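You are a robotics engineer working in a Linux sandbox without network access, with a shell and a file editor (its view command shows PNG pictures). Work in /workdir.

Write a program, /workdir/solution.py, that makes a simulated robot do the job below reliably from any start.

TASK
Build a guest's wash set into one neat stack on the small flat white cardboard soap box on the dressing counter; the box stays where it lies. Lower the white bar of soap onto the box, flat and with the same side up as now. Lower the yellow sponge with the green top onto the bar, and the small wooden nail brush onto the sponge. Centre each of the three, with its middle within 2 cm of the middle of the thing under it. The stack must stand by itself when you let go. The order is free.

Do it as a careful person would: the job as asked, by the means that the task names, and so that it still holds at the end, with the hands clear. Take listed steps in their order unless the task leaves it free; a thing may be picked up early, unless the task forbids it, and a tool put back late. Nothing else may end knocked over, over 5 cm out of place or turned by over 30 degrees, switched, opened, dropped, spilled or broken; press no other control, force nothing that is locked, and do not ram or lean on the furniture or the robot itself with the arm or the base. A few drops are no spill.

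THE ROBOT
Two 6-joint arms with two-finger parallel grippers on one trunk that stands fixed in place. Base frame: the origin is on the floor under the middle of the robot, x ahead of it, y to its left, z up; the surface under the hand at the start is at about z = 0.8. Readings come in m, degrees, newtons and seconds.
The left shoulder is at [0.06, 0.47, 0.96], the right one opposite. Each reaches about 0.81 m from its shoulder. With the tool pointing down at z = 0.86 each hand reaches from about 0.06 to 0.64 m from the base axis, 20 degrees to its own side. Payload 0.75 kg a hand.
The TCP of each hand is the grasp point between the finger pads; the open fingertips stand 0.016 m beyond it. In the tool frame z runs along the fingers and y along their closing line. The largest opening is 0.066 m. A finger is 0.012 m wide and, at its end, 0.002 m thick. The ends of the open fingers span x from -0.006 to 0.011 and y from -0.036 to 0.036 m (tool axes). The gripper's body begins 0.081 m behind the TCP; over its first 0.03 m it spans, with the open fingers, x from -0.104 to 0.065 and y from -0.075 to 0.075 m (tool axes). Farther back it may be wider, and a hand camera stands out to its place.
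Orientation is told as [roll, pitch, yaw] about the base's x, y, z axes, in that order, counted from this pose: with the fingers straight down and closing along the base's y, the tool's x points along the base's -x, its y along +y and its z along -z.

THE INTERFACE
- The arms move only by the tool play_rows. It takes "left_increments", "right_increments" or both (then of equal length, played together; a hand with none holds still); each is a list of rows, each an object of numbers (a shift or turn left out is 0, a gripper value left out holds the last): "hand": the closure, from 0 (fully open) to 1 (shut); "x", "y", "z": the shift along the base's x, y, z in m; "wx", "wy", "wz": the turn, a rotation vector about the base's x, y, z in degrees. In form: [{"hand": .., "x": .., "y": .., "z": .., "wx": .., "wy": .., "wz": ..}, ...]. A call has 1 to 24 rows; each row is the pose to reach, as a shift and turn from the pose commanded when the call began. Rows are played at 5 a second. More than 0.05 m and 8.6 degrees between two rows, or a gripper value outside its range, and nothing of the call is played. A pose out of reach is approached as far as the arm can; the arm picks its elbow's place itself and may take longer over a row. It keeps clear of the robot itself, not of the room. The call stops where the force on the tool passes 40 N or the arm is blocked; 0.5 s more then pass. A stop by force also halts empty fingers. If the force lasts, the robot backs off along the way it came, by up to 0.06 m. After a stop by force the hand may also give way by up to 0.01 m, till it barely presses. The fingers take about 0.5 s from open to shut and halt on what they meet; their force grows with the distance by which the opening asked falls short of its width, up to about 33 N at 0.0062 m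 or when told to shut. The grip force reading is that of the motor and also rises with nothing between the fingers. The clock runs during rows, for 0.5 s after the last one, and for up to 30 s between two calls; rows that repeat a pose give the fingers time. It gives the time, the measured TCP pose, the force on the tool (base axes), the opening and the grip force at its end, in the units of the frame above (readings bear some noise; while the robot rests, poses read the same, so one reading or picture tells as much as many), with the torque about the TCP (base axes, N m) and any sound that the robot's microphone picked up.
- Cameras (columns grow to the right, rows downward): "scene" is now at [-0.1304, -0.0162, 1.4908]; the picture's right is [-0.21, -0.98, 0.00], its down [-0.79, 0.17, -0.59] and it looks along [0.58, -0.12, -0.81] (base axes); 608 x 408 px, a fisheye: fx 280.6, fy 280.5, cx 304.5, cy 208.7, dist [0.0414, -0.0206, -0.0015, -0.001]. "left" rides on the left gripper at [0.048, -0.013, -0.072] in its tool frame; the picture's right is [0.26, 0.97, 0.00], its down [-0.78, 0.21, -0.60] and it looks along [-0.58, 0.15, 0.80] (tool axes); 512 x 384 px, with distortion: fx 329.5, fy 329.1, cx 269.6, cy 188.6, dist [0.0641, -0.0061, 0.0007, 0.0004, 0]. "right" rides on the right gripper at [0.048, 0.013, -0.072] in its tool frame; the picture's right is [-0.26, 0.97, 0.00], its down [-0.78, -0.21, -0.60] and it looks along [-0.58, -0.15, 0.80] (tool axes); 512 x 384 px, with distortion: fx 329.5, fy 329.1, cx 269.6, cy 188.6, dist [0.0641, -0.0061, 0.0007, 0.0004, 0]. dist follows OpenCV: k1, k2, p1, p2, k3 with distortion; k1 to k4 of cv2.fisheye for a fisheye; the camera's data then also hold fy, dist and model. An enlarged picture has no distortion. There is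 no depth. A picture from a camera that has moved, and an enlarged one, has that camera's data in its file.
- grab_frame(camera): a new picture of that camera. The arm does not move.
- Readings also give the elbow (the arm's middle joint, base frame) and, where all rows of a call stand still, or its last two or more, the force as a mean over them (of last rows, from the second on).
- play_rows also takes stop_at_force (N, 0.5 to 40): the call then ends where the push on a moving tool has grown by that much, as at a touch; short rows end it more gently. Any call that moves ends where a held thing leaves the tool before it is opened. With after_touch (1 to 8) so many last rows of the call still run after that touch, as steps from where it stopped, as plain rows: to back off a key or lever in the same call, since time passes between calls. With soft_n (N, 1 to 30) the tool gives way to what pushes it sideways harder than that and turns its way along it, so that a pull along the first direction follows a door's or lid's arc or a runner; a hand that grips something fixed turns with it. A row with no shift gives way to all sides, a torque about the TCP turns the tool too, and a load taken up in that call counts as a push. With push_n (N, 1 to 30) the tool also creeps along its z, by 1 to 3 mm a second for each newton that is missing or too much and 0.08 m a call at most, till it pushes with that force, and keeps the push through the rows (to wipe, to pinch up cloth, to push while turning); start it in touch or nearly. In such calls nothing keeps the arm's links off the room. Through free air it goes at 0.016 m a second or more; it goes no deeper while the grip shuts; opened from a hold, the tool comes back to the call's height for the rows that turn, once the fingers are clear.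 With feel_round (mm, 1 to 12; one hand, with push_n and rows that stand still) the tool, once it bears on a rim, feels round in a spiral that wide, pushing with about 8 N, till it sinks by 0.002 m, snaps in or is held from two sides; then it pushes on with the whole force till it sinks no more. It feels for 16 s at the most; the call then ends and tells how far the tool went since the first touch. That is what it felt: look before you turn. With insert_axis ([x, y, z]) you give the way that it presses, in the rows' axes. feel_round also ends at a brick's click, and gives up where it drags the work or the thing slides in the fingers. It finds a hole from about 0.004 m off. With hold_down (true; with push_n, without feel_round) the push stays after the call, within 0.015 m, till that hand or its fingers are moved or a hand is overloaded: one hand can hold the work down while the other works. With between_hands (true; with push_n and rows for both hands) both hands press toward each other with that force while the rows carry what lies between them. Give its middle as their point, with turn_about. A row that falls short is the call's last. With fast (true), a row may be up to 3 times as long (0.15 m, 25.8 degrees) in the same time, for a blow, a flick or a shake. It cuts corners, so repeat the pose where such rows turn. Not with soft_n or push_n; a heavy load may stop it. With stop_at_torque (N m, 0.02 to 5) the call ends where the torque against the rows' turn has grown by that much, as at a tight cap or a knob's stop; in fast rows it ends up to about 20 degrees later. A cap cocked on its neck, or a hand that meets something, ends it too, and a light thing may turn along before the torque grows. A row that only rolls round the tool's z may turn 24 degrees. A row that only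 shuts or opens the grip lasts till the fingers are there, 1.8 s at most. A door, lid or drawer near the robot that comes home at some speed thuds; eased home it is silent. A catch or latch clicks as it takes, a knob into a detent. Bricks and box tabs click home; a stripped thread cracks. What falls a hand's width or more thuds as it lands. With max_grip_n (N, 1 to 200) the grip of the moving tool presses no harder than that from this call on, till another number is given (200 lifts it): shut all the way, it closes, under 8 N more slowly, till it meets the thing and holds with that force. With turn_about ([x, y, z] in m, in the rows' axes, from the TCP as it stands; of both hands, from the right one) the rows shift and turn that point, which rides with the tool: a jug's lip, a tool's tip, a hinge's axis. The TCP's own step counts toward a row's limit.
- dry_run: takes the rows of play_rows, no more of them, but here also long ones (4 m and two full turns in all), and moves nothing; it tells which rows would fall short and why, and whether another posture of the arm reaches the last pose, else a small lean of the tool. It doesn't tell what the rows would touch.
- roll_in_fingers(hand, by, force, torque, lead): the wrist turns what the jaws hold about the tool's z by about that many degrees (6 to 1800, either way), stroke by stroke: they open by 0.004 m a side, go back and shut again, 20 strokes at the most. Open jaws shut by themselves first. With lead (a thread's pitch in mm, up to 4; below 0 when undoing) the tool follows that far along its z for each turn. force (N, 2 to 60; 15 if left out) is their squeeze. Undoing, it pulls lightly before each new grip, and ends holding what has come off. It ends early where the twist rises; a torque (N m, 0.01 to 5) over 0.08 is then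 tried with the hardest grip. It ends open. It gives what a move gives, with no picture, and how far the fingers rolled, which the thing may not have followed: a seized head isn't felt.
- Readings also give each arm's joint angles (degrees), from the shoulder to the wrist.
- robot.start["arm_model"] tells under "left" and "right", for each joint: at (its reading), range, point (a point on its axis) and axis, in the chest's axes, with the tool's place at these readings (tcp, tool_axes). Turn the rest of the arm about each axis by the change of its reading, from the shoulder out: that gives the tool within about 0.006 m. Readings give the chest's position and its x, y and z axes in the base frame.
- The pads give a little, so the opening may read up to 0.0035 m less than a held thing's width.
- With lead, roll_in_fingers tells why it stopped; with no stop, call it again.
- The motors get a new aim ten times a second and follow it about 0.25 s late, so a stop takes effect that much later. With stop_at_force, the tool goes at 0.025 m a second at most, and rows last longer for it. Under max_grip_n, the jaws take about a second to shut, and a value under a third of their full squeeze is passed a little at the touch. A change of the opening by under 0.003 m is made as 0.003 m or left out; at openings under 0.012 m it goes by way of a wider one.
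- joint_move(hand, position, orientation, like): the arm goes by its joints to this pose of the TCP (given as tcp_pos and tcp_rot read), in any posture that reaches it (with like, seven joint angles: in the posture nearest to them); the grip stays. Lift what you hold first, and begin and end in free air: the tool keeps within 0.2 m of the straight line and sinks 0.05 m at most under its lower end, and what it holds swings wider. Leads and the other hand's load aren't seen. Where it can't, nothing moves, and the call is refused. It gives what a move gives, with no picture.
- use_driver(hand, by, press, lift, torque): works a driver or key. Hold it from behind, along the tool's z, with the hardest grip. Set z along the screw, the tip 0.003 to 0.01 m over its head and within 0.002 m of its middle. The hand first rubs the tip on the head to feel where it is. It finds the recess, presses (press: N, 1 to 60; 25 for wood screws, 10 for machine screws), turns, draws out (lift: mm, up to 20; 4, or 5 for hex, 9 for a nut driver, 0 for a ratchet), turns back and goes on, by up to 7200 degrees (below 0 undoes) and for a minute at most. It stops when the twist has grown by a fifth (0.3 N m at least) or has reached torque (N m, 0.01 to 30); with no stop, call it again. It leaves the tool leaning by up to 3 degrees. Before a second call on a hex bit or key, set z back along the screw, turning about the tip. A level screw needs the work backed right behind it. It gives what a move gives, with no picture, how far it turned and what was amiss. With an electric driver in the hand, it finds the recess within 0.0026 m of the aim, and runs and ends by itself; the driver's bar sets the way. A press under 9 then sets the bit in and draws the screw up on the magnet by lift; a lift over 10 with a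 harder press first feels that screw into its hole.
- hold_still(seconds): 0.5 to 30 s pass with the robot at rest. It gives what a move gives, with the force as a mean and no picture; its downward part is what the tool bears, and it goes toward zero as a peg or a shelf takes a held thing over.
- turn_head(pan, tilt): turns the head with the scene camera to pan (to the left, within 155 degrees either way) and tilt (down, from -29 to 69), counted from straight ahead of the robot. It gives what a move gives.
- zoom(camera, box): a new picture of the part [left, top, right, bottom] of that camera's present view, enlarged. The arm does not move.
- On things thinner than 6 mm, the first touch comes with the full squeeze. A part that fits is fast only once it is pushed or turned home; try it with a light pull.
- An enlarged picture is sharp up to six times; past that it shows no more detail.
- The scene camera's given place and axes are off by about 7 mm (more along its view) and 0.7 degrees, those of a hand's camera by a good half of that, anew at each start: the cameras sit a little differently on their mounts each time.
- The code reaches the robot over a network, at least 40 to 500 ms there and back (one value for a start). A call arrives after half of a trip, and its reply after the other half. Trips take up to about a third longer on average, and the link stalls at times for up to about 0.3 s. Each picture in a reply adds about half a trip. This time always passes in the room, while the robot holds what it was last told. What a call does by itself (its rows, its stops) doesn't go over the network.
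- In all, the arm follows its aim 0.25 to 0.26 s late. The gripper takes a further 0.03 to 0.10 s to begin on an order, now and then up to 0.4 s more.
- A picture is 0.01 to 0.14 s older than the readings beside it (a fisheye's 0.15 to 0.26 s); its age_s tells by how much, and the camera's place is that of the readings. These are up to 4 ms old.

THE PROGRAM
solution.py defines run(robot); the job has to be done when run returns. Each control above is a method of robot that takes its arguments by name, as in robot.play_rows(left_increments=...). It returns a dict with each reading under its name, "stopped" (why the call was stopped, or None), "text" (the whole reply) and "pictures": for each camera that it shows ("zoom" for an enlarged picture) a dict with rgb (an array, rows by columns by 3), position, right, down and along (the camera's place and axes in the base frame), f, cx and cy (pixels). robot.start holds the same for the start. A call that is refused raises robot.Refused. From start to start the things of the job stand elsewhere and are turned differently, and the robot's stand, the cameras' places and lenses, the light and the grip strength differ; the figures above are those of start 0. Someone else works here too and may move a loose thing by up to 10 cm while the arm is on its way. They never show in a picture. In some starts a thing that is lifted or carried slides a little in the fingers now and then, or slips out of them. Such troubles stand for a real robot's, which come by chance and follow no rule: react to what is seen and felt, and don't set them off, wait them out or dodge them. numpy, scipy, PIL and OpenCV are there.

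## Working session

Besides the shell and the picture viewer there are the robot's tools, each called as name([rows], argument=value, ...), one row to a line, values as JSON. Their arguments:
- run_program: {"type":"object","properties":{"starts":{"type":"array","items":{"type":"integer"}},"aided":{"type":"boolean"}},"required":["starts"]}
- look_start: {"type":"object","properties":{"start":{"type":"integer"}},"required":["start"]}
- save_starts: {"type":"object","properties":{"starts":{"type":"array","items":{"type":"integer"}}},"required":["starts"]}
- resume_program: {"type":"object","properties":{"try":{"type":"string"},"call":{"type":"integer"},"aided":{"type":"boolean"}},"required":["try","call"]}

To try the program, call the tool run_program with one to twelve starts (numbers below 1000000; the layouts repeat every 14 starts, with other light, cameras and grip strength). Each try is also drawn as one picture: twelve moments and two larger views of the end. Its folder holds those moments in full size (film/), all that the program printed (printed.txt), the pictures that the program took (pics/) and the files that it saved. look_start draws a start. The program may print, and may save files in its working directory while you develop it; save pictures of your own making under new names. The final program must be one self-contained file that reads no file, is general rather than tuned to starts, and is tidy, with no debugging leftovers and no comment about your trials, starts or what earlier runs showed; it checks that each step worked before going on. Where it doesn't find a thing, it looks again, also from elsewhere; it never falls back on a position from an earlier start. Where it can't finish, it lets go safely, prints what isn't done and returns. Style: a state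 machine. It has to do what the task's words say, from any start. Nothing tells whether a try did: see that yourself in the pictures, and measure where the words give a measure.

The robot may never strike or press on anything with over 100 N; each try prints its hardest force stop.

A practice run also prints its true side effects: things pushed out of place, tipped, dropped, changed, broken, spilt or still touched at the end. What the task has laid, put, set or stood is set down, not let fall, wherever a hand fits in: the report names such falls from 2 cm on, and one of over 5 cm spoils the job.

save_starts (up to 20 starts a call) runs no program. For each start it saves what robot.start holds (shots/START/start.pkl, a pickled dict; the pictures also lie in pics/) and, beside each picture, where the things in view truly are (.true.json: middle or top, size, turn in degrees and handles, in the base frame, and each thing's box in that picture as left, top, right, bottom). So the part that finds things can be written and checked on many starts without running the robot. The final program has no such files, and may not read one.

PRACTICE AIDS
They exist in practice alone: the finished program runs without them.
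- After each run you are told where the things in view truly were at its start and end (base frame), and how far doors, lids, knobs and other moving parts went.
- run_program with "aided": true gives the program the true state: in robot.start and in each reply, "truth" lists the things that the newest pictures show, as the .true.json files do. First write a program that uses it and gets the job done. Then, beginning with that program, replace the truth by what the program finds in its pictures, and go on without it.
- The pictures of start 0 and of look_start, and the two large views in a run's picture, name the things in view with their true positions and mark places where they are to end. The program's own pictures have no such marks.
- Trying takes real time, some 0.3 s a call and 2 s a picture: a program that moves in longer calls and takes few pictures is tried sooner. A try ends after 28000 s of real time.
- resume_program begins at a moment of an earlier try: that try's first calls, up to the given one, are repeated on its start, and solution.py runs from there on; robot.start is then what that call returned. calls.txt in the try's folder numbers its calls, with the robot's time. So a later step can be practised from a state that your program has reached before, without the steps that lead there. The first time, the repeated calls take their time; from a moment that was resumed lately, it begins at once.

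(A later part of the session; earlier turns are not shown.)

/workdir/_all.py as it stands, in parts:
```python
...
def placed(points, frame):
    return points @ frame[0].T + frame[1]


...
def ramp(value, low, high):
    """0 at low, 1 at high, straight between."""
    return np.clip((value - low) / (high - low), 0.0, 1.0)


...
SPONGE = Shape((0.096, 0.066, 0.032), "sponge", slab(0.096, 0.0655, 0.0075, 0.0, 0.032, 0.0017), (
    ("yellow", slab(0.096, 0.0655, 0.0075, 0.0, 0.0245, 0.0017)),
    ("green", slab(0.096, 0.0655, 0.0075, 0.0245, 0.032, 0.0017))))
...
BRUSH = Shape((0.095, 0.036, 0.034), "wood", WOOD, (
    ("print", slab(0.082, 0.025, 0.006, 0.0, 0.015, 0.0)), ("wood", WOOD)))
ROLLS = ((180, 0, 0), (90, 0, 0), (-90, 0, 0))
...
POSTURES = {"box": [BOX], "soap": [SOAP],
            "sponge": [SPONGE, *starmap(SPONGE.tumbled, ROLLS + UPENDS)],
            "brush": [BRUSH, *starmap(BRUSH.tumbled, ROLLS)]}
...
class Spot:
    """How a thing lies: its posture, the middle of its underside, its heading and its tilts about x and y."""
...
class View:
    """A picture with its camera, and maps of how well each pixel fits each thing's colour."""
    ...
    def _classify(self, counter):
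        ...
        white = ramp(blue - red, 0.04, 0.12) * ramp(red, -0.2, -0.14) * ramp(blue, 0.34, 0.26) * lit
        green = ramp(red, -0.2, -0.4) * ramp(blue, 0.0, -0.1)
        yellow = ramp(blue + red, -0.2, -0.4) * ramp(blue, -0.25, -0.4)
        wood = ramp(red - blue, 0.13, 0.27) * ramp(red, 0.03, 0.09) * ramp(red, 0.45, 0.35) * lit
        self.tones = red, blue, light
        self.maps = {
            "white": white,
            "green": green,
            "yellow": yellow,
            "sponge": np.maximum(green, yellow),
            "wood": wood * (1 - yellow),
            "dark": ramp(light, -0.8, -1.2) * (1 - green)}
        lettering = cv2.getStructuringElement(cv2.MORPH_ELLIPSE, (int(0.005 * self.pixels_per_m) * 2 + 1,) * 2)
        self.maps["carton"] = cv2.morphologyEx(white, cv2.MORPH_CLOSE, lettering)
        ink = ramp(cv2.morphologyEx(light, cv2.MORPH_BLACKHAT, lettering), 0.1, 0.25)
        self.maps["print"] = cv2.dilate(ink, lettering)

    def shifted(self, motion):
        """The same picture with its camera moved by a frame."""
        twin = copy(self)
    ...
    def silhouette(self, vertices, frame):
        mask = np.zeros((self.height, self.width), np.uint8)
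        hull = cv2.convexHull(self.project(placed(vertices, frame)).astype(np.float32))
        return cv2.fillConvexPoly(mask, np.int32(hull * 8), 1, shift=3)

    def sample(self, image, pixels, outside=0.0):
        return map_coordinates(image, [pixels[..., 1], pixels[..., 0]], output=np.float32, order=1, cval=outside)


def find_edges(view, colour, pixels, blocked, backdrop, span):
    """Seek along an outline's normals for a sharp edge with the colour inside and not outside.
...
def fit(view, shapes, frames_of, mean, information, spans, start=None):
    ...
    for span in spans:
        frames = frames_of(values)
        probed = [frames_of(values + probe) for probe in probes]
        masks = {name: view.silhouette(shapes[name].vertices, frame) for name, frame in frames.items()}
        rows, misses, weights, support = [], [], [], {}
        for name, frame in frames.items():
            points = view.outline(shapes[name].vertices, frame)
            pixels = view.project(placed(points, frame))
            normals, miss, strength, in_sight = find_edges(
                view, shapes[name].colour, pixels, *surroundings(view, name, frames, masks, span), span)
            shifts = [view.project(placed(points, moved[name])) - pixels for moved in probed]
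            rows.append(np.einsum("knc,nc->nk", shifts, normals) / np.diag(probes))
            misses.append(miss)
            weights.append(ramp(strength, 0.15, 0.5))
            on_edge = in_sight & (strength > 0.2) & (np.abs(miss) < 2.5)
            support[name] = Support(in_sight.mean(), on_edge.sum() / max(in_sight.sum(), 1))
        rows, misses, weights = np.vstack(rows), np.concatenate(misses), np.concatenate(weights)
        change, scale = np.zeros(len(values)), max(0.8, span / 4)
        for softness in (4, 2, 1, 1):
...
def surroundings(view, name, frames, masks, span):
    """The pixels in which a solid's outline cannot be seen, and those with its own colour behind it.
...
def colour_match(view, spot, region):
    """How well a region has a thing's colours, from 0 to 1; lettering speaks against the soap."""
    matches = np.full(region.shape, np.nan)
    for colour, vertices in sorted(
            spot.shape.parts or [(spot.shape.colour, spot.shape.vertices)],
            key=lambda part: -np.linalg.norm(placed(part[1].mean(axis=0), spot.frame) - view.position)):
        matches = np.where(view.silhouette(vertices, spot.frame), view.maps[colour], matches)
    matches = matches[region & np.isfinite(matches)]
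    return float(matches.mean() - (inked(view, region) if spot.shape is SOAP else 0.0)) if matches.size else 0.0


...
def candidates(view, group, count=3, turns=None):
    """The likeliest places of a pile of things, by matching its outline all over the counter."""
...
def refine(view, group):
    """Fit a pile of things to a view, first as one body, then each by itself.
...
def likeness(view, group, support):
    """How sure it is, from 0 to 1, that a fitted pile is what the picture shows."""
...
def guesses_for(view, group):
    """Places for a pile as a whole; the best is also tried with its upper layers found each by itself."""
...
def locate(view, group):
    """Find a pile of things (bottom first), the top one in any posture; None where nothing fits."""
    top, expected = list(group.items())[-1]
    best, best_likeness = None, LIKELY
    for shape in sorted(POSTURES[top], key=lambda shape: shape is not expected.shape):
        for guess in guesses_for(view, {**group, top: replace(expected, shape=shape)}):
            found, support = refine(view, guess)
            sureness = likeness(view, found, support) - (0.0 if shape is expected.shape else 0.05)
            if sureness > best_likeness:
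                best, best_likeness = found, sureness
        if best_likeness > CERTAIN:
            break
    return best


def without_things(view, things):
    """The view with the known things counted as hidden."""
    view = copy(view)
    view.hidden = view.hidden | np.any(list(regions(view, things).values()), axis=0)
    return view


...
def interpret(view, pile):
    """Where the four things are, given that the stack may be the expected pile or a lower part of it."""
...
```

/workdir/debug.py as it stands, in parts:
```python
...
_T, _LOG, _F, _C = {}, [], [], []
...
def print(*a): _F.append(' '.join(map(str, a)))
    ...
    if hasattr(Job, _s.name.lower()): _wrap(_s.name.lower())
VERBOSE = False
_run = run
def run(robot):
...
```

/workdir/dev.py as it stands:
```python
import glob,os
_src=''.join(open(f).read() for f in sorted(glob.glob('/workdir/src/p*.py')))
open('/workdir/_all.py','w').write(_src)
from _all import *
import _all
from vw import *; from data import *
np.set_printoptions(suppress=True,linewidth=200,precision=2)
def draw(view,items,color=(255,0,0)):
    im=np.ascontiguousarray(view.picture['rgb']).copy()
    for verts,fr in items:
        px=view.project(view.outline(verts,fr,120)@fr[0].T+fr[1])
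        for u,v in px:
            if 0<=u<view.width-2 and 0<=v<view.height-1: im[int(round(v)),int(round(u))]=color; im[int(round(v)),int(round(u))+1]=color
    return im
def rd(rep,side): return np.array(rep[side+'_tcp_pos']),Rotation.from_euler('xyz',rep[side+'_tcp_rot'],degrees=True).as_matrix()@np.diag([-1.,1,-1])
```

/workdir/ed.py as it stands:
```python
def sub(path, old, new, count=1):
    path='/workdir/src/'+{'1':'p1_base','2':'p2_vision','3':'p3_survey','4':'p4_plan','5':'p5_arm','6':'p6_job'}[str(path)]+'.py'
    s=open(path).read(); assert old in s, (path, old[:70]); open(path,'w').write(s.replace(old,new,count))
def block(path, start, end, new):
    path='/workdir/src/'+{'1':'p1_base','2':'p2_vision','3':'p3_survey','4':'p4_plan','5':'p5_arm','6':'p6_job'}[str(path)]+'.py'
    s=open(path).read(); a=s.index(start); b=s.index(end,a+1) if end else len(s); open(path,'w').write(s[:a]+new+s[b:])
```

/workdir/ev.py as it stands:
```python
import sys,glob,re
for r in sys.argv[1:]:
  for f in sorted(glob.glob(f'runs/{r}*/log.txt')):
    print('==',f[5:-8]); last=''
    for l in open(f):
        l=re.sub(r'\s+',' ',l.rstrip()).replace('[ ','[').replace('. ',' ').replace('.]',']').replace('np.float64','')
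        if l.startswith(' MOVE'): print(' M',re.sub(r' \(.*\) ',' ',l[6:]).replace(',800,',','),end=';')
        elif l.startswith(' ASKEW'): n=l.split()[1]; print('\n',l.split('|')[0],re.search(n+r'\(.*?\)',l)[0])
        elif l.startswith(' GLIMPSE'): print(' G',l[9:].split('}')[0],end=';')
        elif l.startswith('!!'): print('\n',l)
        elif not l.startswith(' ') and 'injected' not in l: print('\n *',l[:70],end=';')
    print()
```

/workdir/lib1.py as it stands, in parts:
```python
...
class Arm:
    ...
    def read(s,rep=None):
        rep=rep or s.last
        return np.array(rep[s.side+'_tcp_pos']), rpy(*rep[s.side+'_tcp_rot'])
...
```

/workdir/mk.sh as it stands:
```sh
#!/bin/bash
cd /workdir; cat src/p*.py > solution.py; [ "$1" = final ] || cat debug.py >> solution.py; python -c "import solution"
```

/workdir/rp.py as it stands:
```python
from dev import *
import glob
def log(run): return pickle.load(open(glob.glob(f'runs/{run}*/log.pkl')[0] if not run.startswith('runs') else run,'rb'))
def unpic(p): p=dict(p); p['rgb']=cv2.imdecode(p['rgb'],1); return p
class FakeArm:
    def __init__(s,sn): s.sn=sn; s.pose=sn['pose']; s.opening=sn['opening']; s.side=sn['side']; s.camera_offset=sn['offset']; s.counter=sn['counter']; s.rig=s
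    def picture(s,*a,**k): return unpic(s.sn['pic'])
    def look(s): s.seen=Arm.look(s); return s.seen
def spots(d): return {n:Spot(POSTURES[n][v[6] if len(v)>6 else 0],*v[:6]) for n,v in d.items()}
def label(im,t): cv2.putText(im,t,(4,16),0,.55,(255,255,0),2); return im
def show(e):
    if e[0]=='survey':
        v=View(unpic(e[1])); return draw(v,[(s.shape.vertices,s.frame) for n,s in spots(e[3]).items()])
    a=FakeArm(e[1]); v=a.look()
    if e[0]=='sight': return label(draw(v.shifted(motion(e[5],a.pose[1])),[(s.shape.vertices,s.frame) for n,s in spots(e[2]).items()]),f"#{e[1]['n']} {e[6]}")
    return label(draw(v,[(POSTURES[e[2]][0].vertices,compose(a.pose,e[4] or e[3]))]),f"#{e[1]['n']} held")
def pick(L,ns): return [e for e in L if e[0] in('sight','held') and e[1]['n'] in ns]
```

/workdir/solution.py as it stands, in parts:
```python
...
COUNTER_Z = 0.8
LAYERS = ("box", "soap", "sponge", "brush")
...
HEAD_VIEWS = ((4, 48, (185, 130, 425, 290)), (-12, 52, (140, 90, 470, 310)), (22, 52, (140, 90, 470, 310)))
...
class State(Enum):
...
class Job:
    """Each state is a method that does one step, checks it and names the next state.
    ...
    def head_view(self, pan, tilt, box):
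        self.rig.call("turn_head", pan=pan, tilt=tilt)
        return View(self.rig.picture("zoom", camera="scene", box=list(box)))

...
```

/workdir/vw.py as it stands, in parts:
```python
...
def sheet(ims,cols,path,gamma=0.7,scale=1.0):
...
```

View /workdir/v/a.png

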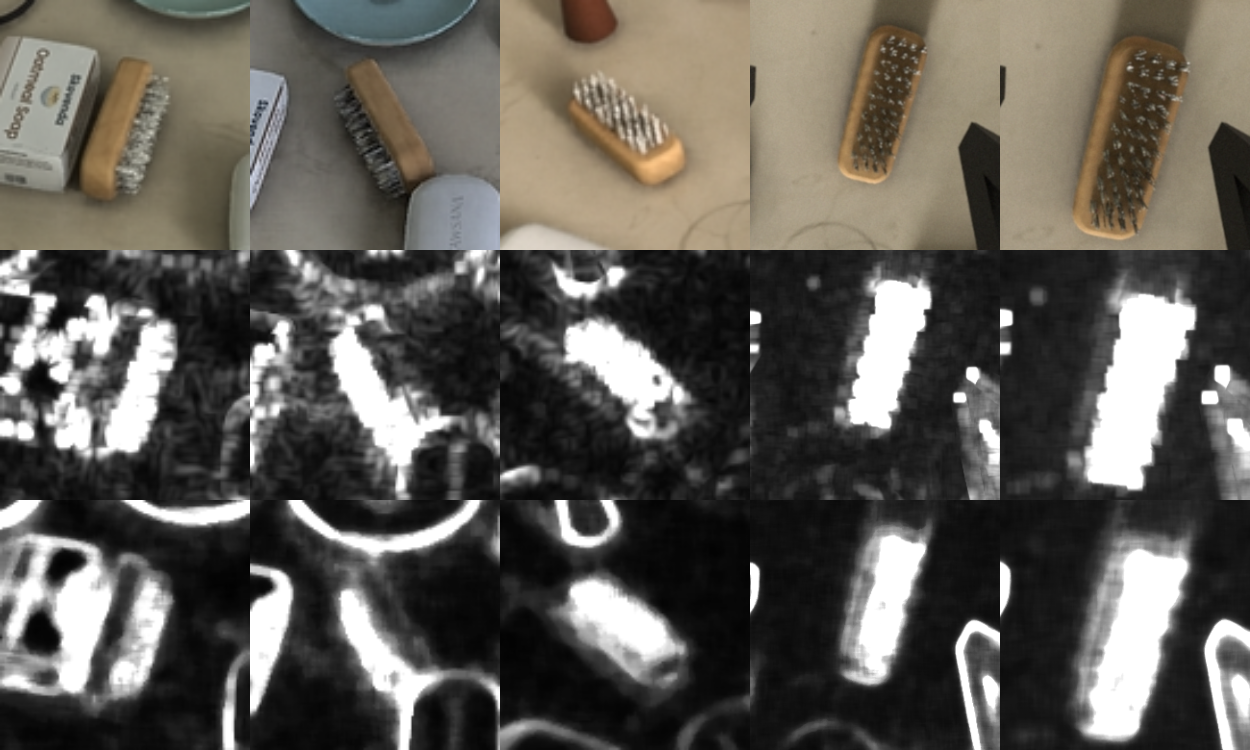

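```bash
cd /workdir && cat > /tmp/e3.py <<'E'
import sys; sys.path.insert(0,'/workdir')
from ed import *
sub(1,'("print", slab','("bristles", slab')
sub(2,'"yellow": yellow,','"yellow": yellow * (1 - green),')
sub(2,'''        self.maps["print"] = cv2.dilate(ink, lettering)
''','''        self.maps["print"] = cv2.dilate(ink, lettering)
        mottling = cv2.cornerMinEigenVal(light, int(0.004 * self.pixels_per_m) * 2 + 1)
        self.maps["bristles"] = ramp(mottling, 0.025 ** 2, 0.05 ** 2)
''')
sub(2,'''    def sample(self, image''','''    def layers(self, shape, frame):
        """The colour and the vertices of each part of a thing, the nearest last."""
        return sorted(shape.parts or [(shape.colour, shape.vertices)],
                      key=lambda part: -np.linalg.norm(placed(part[1].mean(axis=0), frame) - self.position))

    def sample(self, image''')
sub(2,'''            normals, miss, strength, in_sight = find_edges(
                view, shapes[name].colour, pixels, *surroundings(view, name, frames, masks, span), span)
''','''            blocked, backdrop = surroundings(view, name, frames, masks, span)
            nearest, vertices = view.layers(shapes[name], frame)[-1]
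            if nearest == "bristles":
                blocked |= view.silhouette(vertices, frame)
            normals, miss, strength, in_sight = find_edges(view, shapes[name].colour, pixels, blocked, backdrop, span)
''')
sub(3,'''    for colour, vertices in sorted(
            spot.shape.parts or [(spot.shape.colour, spot.shape.vertices)],
            key=lambda part: -np.linalg.norm(placed(part[1].mean(axis=0), spot.frame) - view.position)):
''','''    for colour, vertices in view.layers(spot.shape, spot.frame):
''')
sub(3,'''    top, expected = list(group.items())[-1]
''','''    group = next(candidates(view, group, 1), group)
    top, expected = list(group.items())[-1]
''')
E
python /tmp/e3.py; python t_po.py -a 021 020_start39 020_start37 020_start28 | uniq -w 60
```

```text
== 021_start25
   spo p0 t+0 d1,1 86/48/37/53/46/25 | bru p0 t0 d-1,-1 97/68/75/61 1s
   spo p2 t+16 d-0,-1 45/38/91/62/31/53 | bru p2 t90 d-1,-1 58/48/96/81 1s
== 021_start26
   spo p0 t+0 d0,2 83/46/35/52/49/31 | bru p0 t0 d-2,-1 97/67/76/62 1s
   soa p0 t169 d1,3 100 | spo p0 t+0 d0,2 83/46/34/51/49/31 | bru p0 t0 d-2,-2 97/67/76/62 1s
   soa p0 t169 d1,3 100 | spo p0 t+0 d-0,2 83/46/34/51/49/31 | bru p1 t180 d-1,5 53/93/42/60 1s
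== 021_start35
   spo p0 t+0 d0,-2 89/54/37/48/51/36 | bru p0 t0 d2,1 95/67/53/75 1s
   spo p3 t+16 d-1,-3 39/39/63/84/47/42 | bru p0 t0 d2,1 96/67/60/76 1s
== 020_start39
   spo p0 t+0 d1,2 86/47/37/55/44/23 | bru p0 t0 d-2,-1 98/68/77/63 1s
   spo p0 t+0 d1,2 86/47/37/54/44/23 | bru p2 t77 d-5,2 48/46/90/55 1s
== 020_start37
   spo p0 t+0 d2,-1 91/56/32/47/40/24 | bru p0 t0 d1,-1 97/66/74/65 1s
   spo p0 t+0 d3,-1 91/56/34/50/40/24 | bru p0 t0 d1,-1 97/66/74/64 1s
   spo p0 t+0 d3,-1 91/56/34/50/41/25 | bru p0 t0 d1,-1 97/66/74/64 1s
   spo p0 t+0 d3,-1 91/56/34/50/41/25 | bru p0 t0 d2,-1 97/66/75/64 1s
   spo p3 t+16 d1,-2 72/65/60/91/54/28 | bru p0 t0 d2,-1 97/66/74/65 4s
== 020_start28
   soa p0 t0 d-6,-2 100 | spo p0 t+0 d-3,2 94/57/33/48/41/28 | bru p0 t0 d-7,-1 98/68/0/0 1s
   soa p0 t0 d-5,-2 99 | spo p0 t+0 d-3,2 94/57/33/48/42/27 | bru p0 t0 d-7,-1 98/68/0/0 2s
   spo p0 t+0 d-3,2 89/51/38/55/47/34 | bru p0 t0 d-6,-1 98/68/0/0 2s
   spo p0 t+0 d-3,3 89/51/36/53/49/36 | bru p0 t0 d-6,-0 98/67/0/0 1s
   spo p0 t+0 d-3,2 88/50/36/53/46/33 | bru p0 t0 d-6,-0 98/68/0/0 1s
   spo p0 t+0 d-5,2 91/56/35/52/51/31 | bru p0 t0 d-6,-1 98/68/0/0 1s
   sponge MISSING t+33 | bru p0 t0 d-6,-0 98/67/0/0 1s
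   soa^ p0 t11 d2,0 97 | sponge MISSING t+33 | bru p0 t0 d-5,-0 98/67/0/0 2s
```

```bash
cd /workdir && python - <<'E'
from rp import *
e=[e for e in log('020_start28') if e[0]=='survey' and e[1].get('model')!='radial'][-1]; v=View(unpic(e[1])); T=e[4]
S=interpret(v,spots(e[2])); print(e[1].keys(),T['sponge'],S['box'].point-T['box'][0]); w=without_things(v,S); ims=[]
g=next(candidates(w,{'sponge':Spot(SPONGE)},1))
for k,sh in enumerate(POSTURES['sponge']):
    for c in guesses_for(w,{'sponge':replace(g['sponge'],shape=sh)}):
        f,s=refine(w,c); print(k,c['sponge'].point,c['sponge'].yaw,f['sponge'].point,round(f['sponge'].yaw),s,likeness(w,f,s))
        if k>3: ims.append(cv2.resize(draw(v,[(sh.vertices,f['sponge'].frame)])[300:450,100:250],(450,450)))
sheet(ims,3,'v/a.png')
E
```

```text
dict_keys(['position', 'right', 'down', 'along', 'f', 'cx', 'cy', 'age_s', 'rgb']) (array([0.36, 0.21, 0.85]), np.float64(-3.503531644784462), '+33') [ 0.01  0.01 -0.02]
0 [0.4  0.23 0.8 ] 45.0 [0.4  0.24 0.8 ] 32 {'sponge': Support(in_sight=np.float64(1.0), confirmed=np.float64(0.4777777777777778))} 0.29971237334508505
0 [0.43 0.26 0.8 ] 45.0 [0.42 0.26 0.8 ] 41 {'sponge': Support(in_sight=np.float64(1.0), confirmed=np.float64(0.34444444444444444))} 0.29275570222276015
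0 [0.36 0.22 0.8 ] 30.0 [0.38 0.22 0.8 ] 31 {'sponge': Support(in_sight=np.float64(1.0), confirmed=np.float64(0.3111111111111111))} 0.16843929688504475
1 [0.4  0.23 0.8 ] 45.0 [0.4  0.24 0.8 ] 32 {'sponge': Support(in_sight=np.float64(1.0), confirmed=np.float64(0.4777777777777778))} 0.5676426888648136
1 [0.43 0.26 0.8 ] 45.0 [0.42 0.26 0.8 ] 41 {'sponge': Support(in_sight=np.float64(1.0), confirmed=np.float64(0.34444444444444444))} 0.4165642265747636
1 [0.36 0.22 0.8 ] 30.0 [0.38 0.22 0.8 ] 31 {'sponge': Support(in_sight=np.float64(1.0), confirmed=np.float64(0.3111111111111111))} 0.4501571787348563
2 [0.39 0.23 0.8 ] 75.0 [0.39 0.24 0.8 ] 76 {'sponge': Support(in_sight=np.float64(1.0), confirmed=np.float64(0.5555555555555556))} 0.6167548418088629
2 [0.35 0.21 0.8 ] -180.0 [0.35 0.22 0.8 ] 175 {'sponge': Support(in_sight=np.float64(1.0), confirmed=np.float64(0.3))} 0.3626807365670385
2 [0.4  0.27 0.8 ] 75.0 [0.39 0.27 0.8 ] 83 {'sponge': Support(in_sight=np.float64(1.0), confirmed=np.float64(0.24444444444444444))} 0.35431115517601536
3 [0.39 0.23 0.8 ] 75.0 [0.39 0.24 0.8 ] 76 {'sponge': Support(in_sight=np.float64(1.0), confirmed=np.float64(0.5555555555555556))} 0.3856506050299041
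3 [0.35 0.21 0.8 ] -180.0 [0.35 0.22 0.8 ] 175 {'sponge': Support(in_sight=np.float64(1.0), confirmed=np.float64(0.3))} 0.277509360658789
3 [0.4  0.27 0.8 ] 75.0 [0.39 0.27 0.8 ] 83 {'sponge': Support(in_sight=np.float64(1.0), confirmed=np.float64(0.24444444444444444))} 0.20133528144712337
4 [0.37 0.22 0.8 ] 90.0 [0.36 0.22 0.8 ] 86 {'sponge': Support(in_sight=np.float64(1.0), confirmed=np.float64(0.6))} 0.40839126582084917
4 [0.41 0.24 0.8 ] 150.0 [0.4  0.24 0.8 ] 145 {'sponge': Support(in_sight=np.float64(1.0), confirmed=np.float64(0.37777777777777777))} 0.2630343081001503
5 [0.37 0.22 0.8 ] 90.0 [0.36 0.22 0.8 ] 86 {'sponge': Support(in_sight=np.float64(1.0), confirmed=np.float64(0.6))} 0.6386586484861119
5 [0.41 0.24 0.8 ] 150.0 [0.4  0.24 0.8 ] 145 {'sponge': Support(in_sight=np.float64(1.0), confirmed=np.float64(0.37777777777777777))} 0.43920523652129384
```

View /workdir/v/a.png

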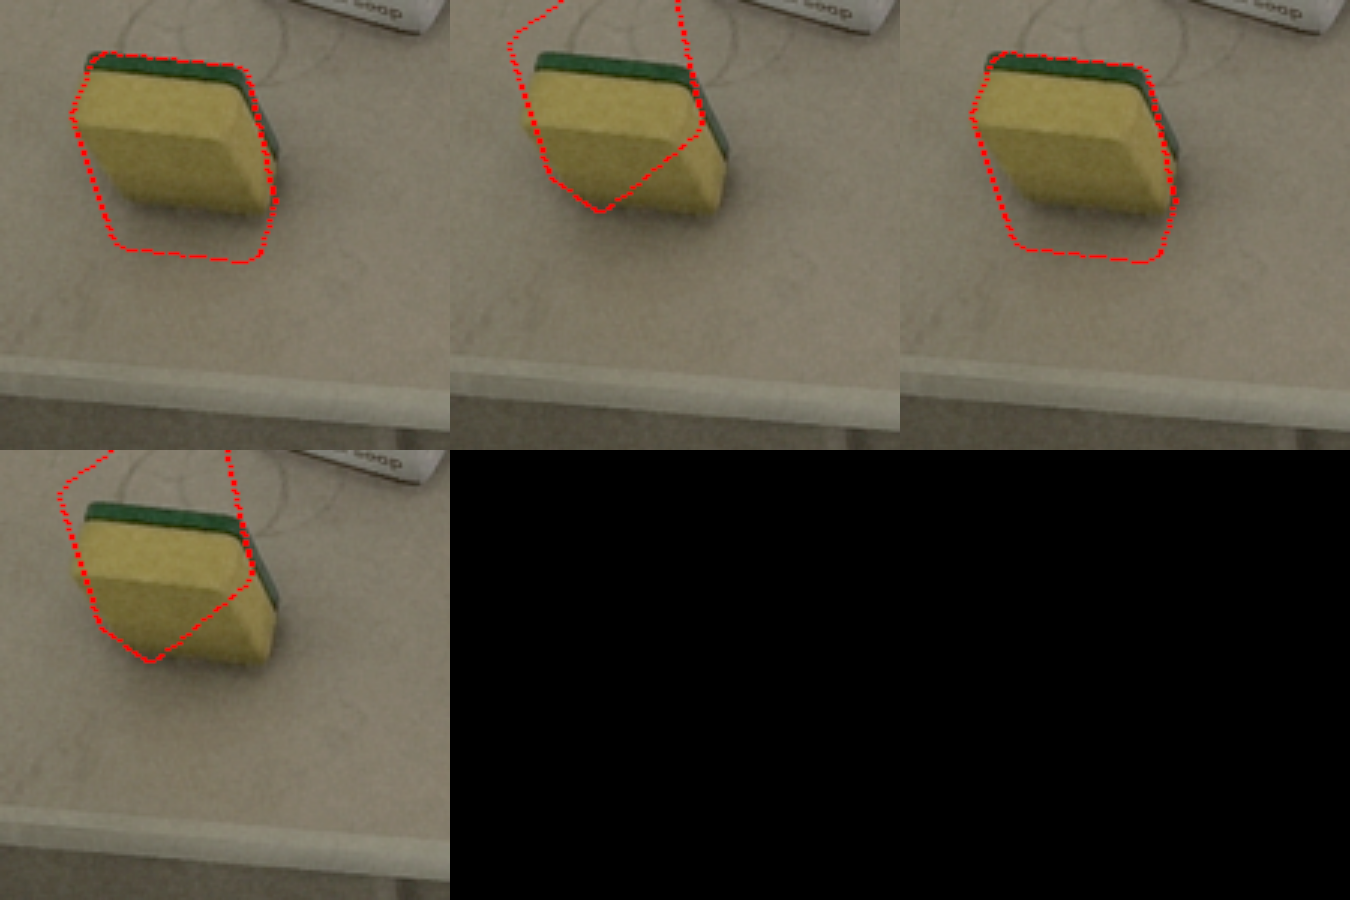

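```bash
cd /workdir && python - <<'E'
s=open('debug.py').read()
s=s.replace("VERBOSE = False\n","""RESUME = False
_init = Job.__init__
def _init1(self, robot):
    _init(self, robot)
    if RESUME:
        self.head_view(*HEAD_VIEWS[0]); self.failed_states.append(State.CARRY); self.move = True
        for lo, n in zip((None,) + LAYERS, LAYERS):
            c, y, _ = _T[n]
            if lo and (c[2] < _T[lo][0][2] + 0.025 or np.linalg.norm((c - _T[lo][0])[:2]) > 0.03): break
            self.pile[n] = Spot(POSTURES[n][0], c[0], c[1], self.pile[lo].top if lo else COUNTER_Z, y)
Job.__init__ = _init1
""")
open('debug.py','w').write(s)
s=open('ev.py').read()
s=s.replace("elif l.startswith('!!')","elif l.startswith(' shoved'): print(' ->',' '.join(re.findall(r'(?:soap|sponge|brush|box)\\(.*?\\)',l)),end=';')\n        elif l.startswith('!!')")
open('ev.py','w').write(s)
E
./mk.sh; echo "RESUME = True" >> solution.py; for r in 020_start39:61 020_start37:255 020_start28:160 020_start32:79 020_start33:156; do grep -E "^ *$((${r#*:}-1))\b" runs/${r%:*}/calls.txt | cut -c1-100; done; grep -n zoom runs/021_start26/calls.txt runs/021_start25/calls.txt | cut -c1-100; tail -2 runs/021_start26/calls.txt | cut -c1-100
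```

```text
60 88.6 s play_rows
254 323.1 s grab_frame
159 255.1 s play_rows
78 90.8 s grab_frame
155 206.9 s zoom
runs/021_start26/calls.txt:9:9 12.4 s zoom
runs/021_start26/calls.txt:120:120 148.3 s zoom
runs/021_start26/calls.txt:229:229 285.8 s zoom
runs/021_start25/calls.txt:9:9 13.2 s zoom
runs/021_start25/calls.txt:134:134 174.0 s zoom
241 301.7 s play_rows
242 305.4 s play_rows
```

resume_program(try="020_start39", call=45, aided=true)

```text
start 39: the program ran to its end; ended at 992 s after 597 calls; force stops 1, the hardest at 40 N; side effects: none; picture: runs/022_start39/film.png
truly, at the start (base frame, m): bar of soap middle [0.399, -0.025, 0.815], turned 0.0 degrees; soap box middle [0.465, 0.119, 0.817], turned 172.0 degrees; sponge middle [0.353, 0.139, 0.816]; nail brush middle [0.475, 0.047, 0.817], turned 0.0 degrees; dryer switch middle [0.652, 0.221, 0.847], slid to -0.0 (shut 0.0, open 0.014); silver bangle middle [0.585, -0.085, 0.806], turned -90.0 degrees; powder brush middle [0.65, 0.44, 0.873], turned -90.0 degrees; wide counter drawer middle [0.491, -0.14, 0.685], slid to 0.0 (shut 0.0, open 0.41); gold ring middle [0.62, 0.03, 0.807], turned -90.0 degrees; trinket dish middle [0.62, 0.03, 0.809], turned -90.0 degrees; top middle drawer middle [0.492, 0.33, 0.667], slid to 0.0 (shut 0.0, open 0.41)
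truly, at the end (base frame, m): bar of soap middle [0.465, 0.119, 0.849], turned -10.0 degrees; soap box middle [0.465, 0.119, 0.817], turned 172.0 degrees; sponge middle [0.465, 0.129, 0.879]; nail brush middle [0.519, 0.038, 0.817], turned 21.0 degrees; powder brush middle [0.65, 0.44, 0.873], turned -90.0 degrees; lid middle [0.625, -0.375, 0.848], turned -80.0 degrees; pink hair roller middle [0.62, -0.5, 0.834], turned -90.0 degrees; body butter jar middle [0.625, -0.375, 0.825], turned -80.0 degrees; pink hair roller middle [0.605, -0.565, 0.834], turned -90.0 degrees; toothbrush head middle [0.714, -0.345, 0.992], turned -90.0 degrees; top middle drawer middle [0.492, 0.33, 0.667], slid to 0.0 (shut 0.0, open 0.41); toothbrush button middle [0.7, -0.345, 0.904], slid to -0.0 (shut 0.0, open 0.002); dryer switch middle [0.652, 0.221, 0.847], slid to -0.0 (shut 0.0, open 0.014)
truly, parts that move: dryer switch slides from 0 (shut) to 14 (open) mm: -0 at the start, -0 to -0 on the way, -0 at the end; wide counter drawer slides from 0 (shut) to 410 (open) mm: 0 at the start, 0 to 0 on the way, 0 at the end; top middle drawer slides from 0 (shut) to 410 (open) mm: 0 at the start, 0 to 0 on the way, 0 at the end; jewelry cleaner lid turns from 0 (shut) to 104 (open) degrees: -0 at the start, -0 to -0 on the way, -0 at the end; cleaner start key slides from 0 (shut) to 2 (open) mm: -0 at the start, -0 to -0 on the way, -0 at the end; toothbrush button slides from 0 (shut) to 2 (open) mm: -0 at the start, -0 to -0 on the way, -0 at the end
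APPROACH: the brush has moved; APPROACH: the hand does not settle over the br; APPROACH: the left hand fell short; APPROACH: the hand does not settle over the br; RETREAT: the left hand fell short; SHOVE: the fingers do not get down behind the ; SHOVE: the fingers do not get down behind the ; SHOVE: the fingers do not get down behind the ; SHOVE: the fingers do not get down behind the ; SHOVE: the left hand fell short; RETREAT: a move was stopped: stopped in row 4 ; SHOVE: the right hand fell short; SHOVE: the left hand fell short; SHOVE: the right hand fell short; SHOVE: the left hand fell short; SHOVE: the left hand fell short; Not done: brush soap(0,0,32,y-2,t0) sponge(-2,10,30,y-0,t+4)
```

resume_program(try="020_start37", call=222, aided=true)

```text
start 37: the program ran to its end; ended at 1289 s after 678 calls; force stops 0; side effects: none; picture: runs/023_start37/film.png
truly, at the start (base frame, m): bar of soap middle [0.486, -0.106, 0.815], turned 0.0 degrees; soap box middle [0.412, 0.07, 0.817], turned -169.0 degrees; sponge middle [0.39, 0.291, 0.816]; nail brush middle [0.361, 0.175, 0.817], turned 0.0 degrees; pink hair roller middle [0.605, -0.565, 0.834], turned -90.0 degrees; pink hair roller middle [0.62, -0.5, 0.834], turned -90.0 degrees; top right drawer middle [0.492, -0.6, 0.668], slid to 0.0 (shut 0.0, open 0.41); powder brush middle [0.65, 0.44, 0.873], turned -90.0 degrees; hand mirror middle [0.642, -0.7, 0.806], turned -48.0 degrees; dryer switch middle [0.652, 0.221, 0.847], slid to -0.0 (shut 0.0, open 0.014); roller heater switch middle [0.735, -0.624, 0.862], slid to 0.0 (shut 0.0, open 0.018); lid middle [0.625, -0.375, 0.848], turned -80.0 degrees; top middle drawer middle [0.492, 0.33, 0.667], slid to 0.0 (shut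 0.0, open 0.41); body butter jar middle [0.625, -0.375, 0.825], turned -80.0 degrees; plum hair dryer middle [0.687, 0.277, 0.833], turned -90.0 degrees; pink hair roller middle [0.791, -0.632, 0.864], turned -90.0 degrees
truly, at the end (base frame, m): bar of soap middle [0.441, 0.014, 0.815], turned 8.0 degrees; soap box middle [0.412, 0.071, 0.817], turned -169.0 degrees; sponge middle [0.418, 0.075, 0.85]; nail brush middle [0.361, 0.175, 0.817], turned 0.0 degrees; lid middle [0.625, -0.375, 0.848], turned -80.0 degrees; powder brush middle [0.65, 0.44, 0.873], turned -90.0 degrees; pink hair roller middle [0.62, -0.5, 0.834], turned -90.0 degrees; pink hair roller middle [0.605, -0.565, 0.834], turned -90.0 degrees; body butter jar middle [0.625, -0.375, 0.825], turned -80.0 degrees; toothbrush head middle [0.714, -0.345, 0.992], turned -90.0 degrees; top middle drawer middle [0.492, 0.33, 0.667], slid to 0.0 (shut 0.0, open 0.41); toothbrush button middle [0.7, -0.345, 0.904], slid to -0.0 (shut 0.0, open 0.002); dryer switch middle [0.652, 0.221, 0.847], slid to -0.0 (shut 0.0, open 0.014)
truly, parts that move: top right drawer slides from 0 (shut) to 410 (open) mm: 0 at the start, 0 to 0 on the way, 0 at the end; dryer switch slides from 0 (shut) to 14 (open) mm: -0 at the start, -0 to -0 on the way, -0 at the end; roller heater switch slides from 0 (shut) to 18 (open) mm: 0 at the start, 0 to 0 on the way, 0 at the end; top middle drawer slides from 0 (shut) to 410 (open) mm: 0 at the start, 0 to 0 on the way, 0 at the end; wide counter drawer slides from 0 (shut) to 410 (open) mm: 0 at the start, 0 to 0 on the way, 0 at the end; jewelry cleaner lid turns from 0 (shut) to 104 (open) degrees: -0 at the start, -0 to -0 on the way, -0 at the end; second middle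 drawer slides from 0 (shut) to 410 (open) mm: 0 at the start, 0 to 0 on the way, 0 at the end; cleaner start key slides from 0 (shut) to 2 (open) mm: -0 at the start, -0 to -0 on the way, -0 at the end
AIM: the sponge is not where it was; AIM: the sponge is not where it was; APPROACH: the sponge is not where it was; APPROACH: the sponge is not where it was; APPROACH: the sponge is not where it was; APPROACH: the sponge is not where it was; APPROACH: the sponge is not where it was; APPROACH: the sponge is not where it was; APPROACH: the sponge is not where it was; APPROACH: the sponge is not where it was; APPROACH: the sponge is not where it was; APPROACH: the sponge is not where it was; APPROACH: the sponge is not where it was; APPROACH: the sponge is not where it was; APPROACH: the sponge is not where it was; APPROACH: the sponge is not where it was; Not done: brush sponge(-14,64,35,y-10,t+0)
```

```bash
cd /workdir && ls && wc -l src/*.py && cat mk.sh && python ev.py 022 023
```

```text
_all.py
col.py
data.py
debug.py
dev.py
ed.py
err.pkl
ev.py
exp1.py
exp10.py
exp11.py
exp12.py
exp2.py
exp3.py
exp4.py
exp5.py
exp6.py
exp7.py
exp8.py
exp9.py
items.pkl
lib0.py
lib1.py
mk.sh
mkx.sh
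pics
rp.py
runs
shots
sm.py
soapA.pkl
soapB.pkl
soapC.pkl
solution.py
src
src_v1
src_v20
start0
t1.py
t_33.py
t_aim.py
t_cl.py
t_err.py
t_find.py
t_finger.py
t_ink.py
t_ink2.py
t_j.py
t_joint.py
t_let.py
t_low.py
t_low2.py
t_mp.py
t_mp2.py
t_plan.py
t_po.py
t_ridge.py
t_sg.py
t_shape.py
t_shape2.py
t_slip.py
t_soap.py
t_survey.py
t_sv.py
t_v.py
tl.py
tr.py
v
vw.py
  181 src/p1_base.py
  215 src/p2_vision.py
  214 src/p3_survey.py
  289 src/p4_plan.py
  312 src/p5_arm.py
  333 src/p6_job.py
 1544 total
#!/bin/bash
cd /workdir; cat src/p*.py > solution.py; [ "$1" = final ] || cat debug.py >> solution.py; python -c "import solution"
== 022_start39
 M brush-p2 right 0 28 c10 (325,-115,y90);
 * APPROACH: the brush has moved; M soap left 0 28 c3 (464,124,834,y171); M sponge left 45 13 c1 (466,124,864,y171); M brush-p2 right 0 35 c9 (385,-10,y165);
 * APPROACH: the hand does not settle over the brush; M brush-SHOVE-p2 right 180 35 c12 (527,57,y27); -> soap(465,120,849,y-9,t0) box(465,119,817,y172,t0) sponge(465,129,879,y-10,t+5) brush(514,42,817,y22,t77); M brush-p2 left 0 35 c28 (461,125,896,y170);
 * APPROACH: the left hand fell short; M brush-p2 left 0 35 c29 (461,125,896,y170);
 * APPROACH: the hand does not settle over the brush;
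 * RETREAT: the left hand fell short; M brush-SHOVE-p2 left 90 35 c70 (494,101,y21);
 * SHOVE: the fingers do not get down behind the brush; M brush-SHOVE-p2 left 90 35 c71 (494,101,y21);
 * SHOVE: the fingers do not get down behind the brush; M brush-SHOVE-p2 left 90 35 c72 (494,101,y21);
 * SHOVE: the fingers do not get down behind the brush; M brush-SHOVE-p2 left 90 35 c74 (495,101,y21);
 * SHOVE: the fingers do not get down behind the brush; M brush-SHOVE-p2 left 360 20 c74 (422,9,y21);
 * SHOVE: the left hand fell short;
 * RETREAT: a move was stopped: stopped in row 4 (left hand): the force o; M brush-SHOVE-p2 right 360 10 c76 (441,16,y21);
 * SHOVE: the right hand fell short; M brush-SHOVE-p2 left 360 10 c76 (441,17,y21);
 * SHOVE: the left hand fell short; M brush-SHOVE-p2 right 360 10 c76 (441,16,y21);
 * SHOVE: the right hand fell short; M brush-SHOVE-p2 left 360 20 c76 (423,9,y21);
 * SHOVE: the left hand fell short; M brush-SHOVE-p2 left 180 0 c77 (423,9,y21);
 * SHOVE: the left hand fell short;
 * Not done: brush;
== 023_start37
 M sponge-SHOVE-p3 left 450 20 c1 (552,321,y119); -> soap(410,72,849,y11,t0) box(412,70,817,y-169,t0) sponge(530,317,833,y121,t+16) brush(361,175,817,y0,t0); M sponge-SHOVE-p3 left 450 20 c3 (625,361,y119); -> soap(410,72,849,y11,t0) box(412,70,817,y-169,t0) sponge(594,354,833,y121,t+16) brush(361,175,817,y0,t0); M sponge-SHOVE-p3 left 90 20 c4 (514,299,y119); -> soap(410,72,849,y11,t0) box(412,70,817,y-169,t0) sponge(549,328,816,y-60,t+0) brush(361,175,817,y0,t0); M sponge-p1 left -45 13 c4 (370,305,y90); M sponge-p1 left 45 13 c1 (416,68,864,y9); M brush left 0 20 c3 (403,67,896,y-178);
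 * AIM: the sponge is not where it was; M brush left 0 28 c3 (401,67,896,y-178);
 * AIM: the sponge is not where it was; M sponge-p1 left 45 13 c5 (370,305,y-90);
 * APPROACH: the sponge is not where it was; M sponge-p1 left 45 13 c7 (370,305,y-90);
 * APPROACH: the sponge is not where it was; M sponge-SHOVE-p1 left 270 20 c3 (406,-72,864,y-178); -> soap(441,14,815,y8,t0) box(412,71,817,y-169,t0) sponge(418,75,850,y-2,t+0) brush(361,175,817,y0,t0); M sponge-p1 left 45 18 c11 (370,305,y-90);
 * APPROACH: the sponge is not where it was; M sponge-p1 left 45 13 c14 (370,305,y-90);
 * APPROACH: the sponge is not where it was; M sponge-p1 left 45 18 c16 (370,305,y-90);
 * APPROACH: the sponge is not where it was; M sponge-p1 left 45 18 c19 (370,305,y-90);
 * APPROACH: the sponge is not where it was; M sponge-SHOVE-p1 left 270 20 c3 (406,-72,864,y-178); -> soap(441,14,815,y8,t0) box(412,71,817,y-169,t0) sponge(418,75,850,y-2,t+0) brush(361,175,817,y0,t0); M sponge-p1 left 45 13 c22 (370,305,y-90);
 * APPROACH: the sponge is not where it was; M sponge-p1 right 45 18 c25 (385,-70,y135);
 * APPROACH: the sponge is not where it was; M sponge-p1 right 45 18 c26 (385,-70,y135);
 * APPROACH: the sponge is not where it was; M sponge-p1 left -45 13 c27 (370,290,y90);
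 * APPROACH: the sponge is not where it was; M sponge-SHOVE-p1 left 270 20 c3 (406,-72,864,y-177); -> soap(441,14,815,y8,t0) box(412,71,817,y-169,t0) sponge(418,75,850,y-2,t+0) brush(361,175,817,y0,t0); M sponge-p1 left 45 18 c28 (370,305,y-90);
 * APPROACH: the sponge is not where it was; M sponge-p1 left -45 18 c29 (370,290,y90);
 * APPROACH: the sponge is not where it was; M sponge-p1 right 45 18 c30 (385,-70,y135);
 * APPROACH: the sponge is not where it was; M sponge-p1 left -45 13 c30 (370,290,y90);
 * APPROACH: the sponge is not where it was;
 * Not done: brush;
```

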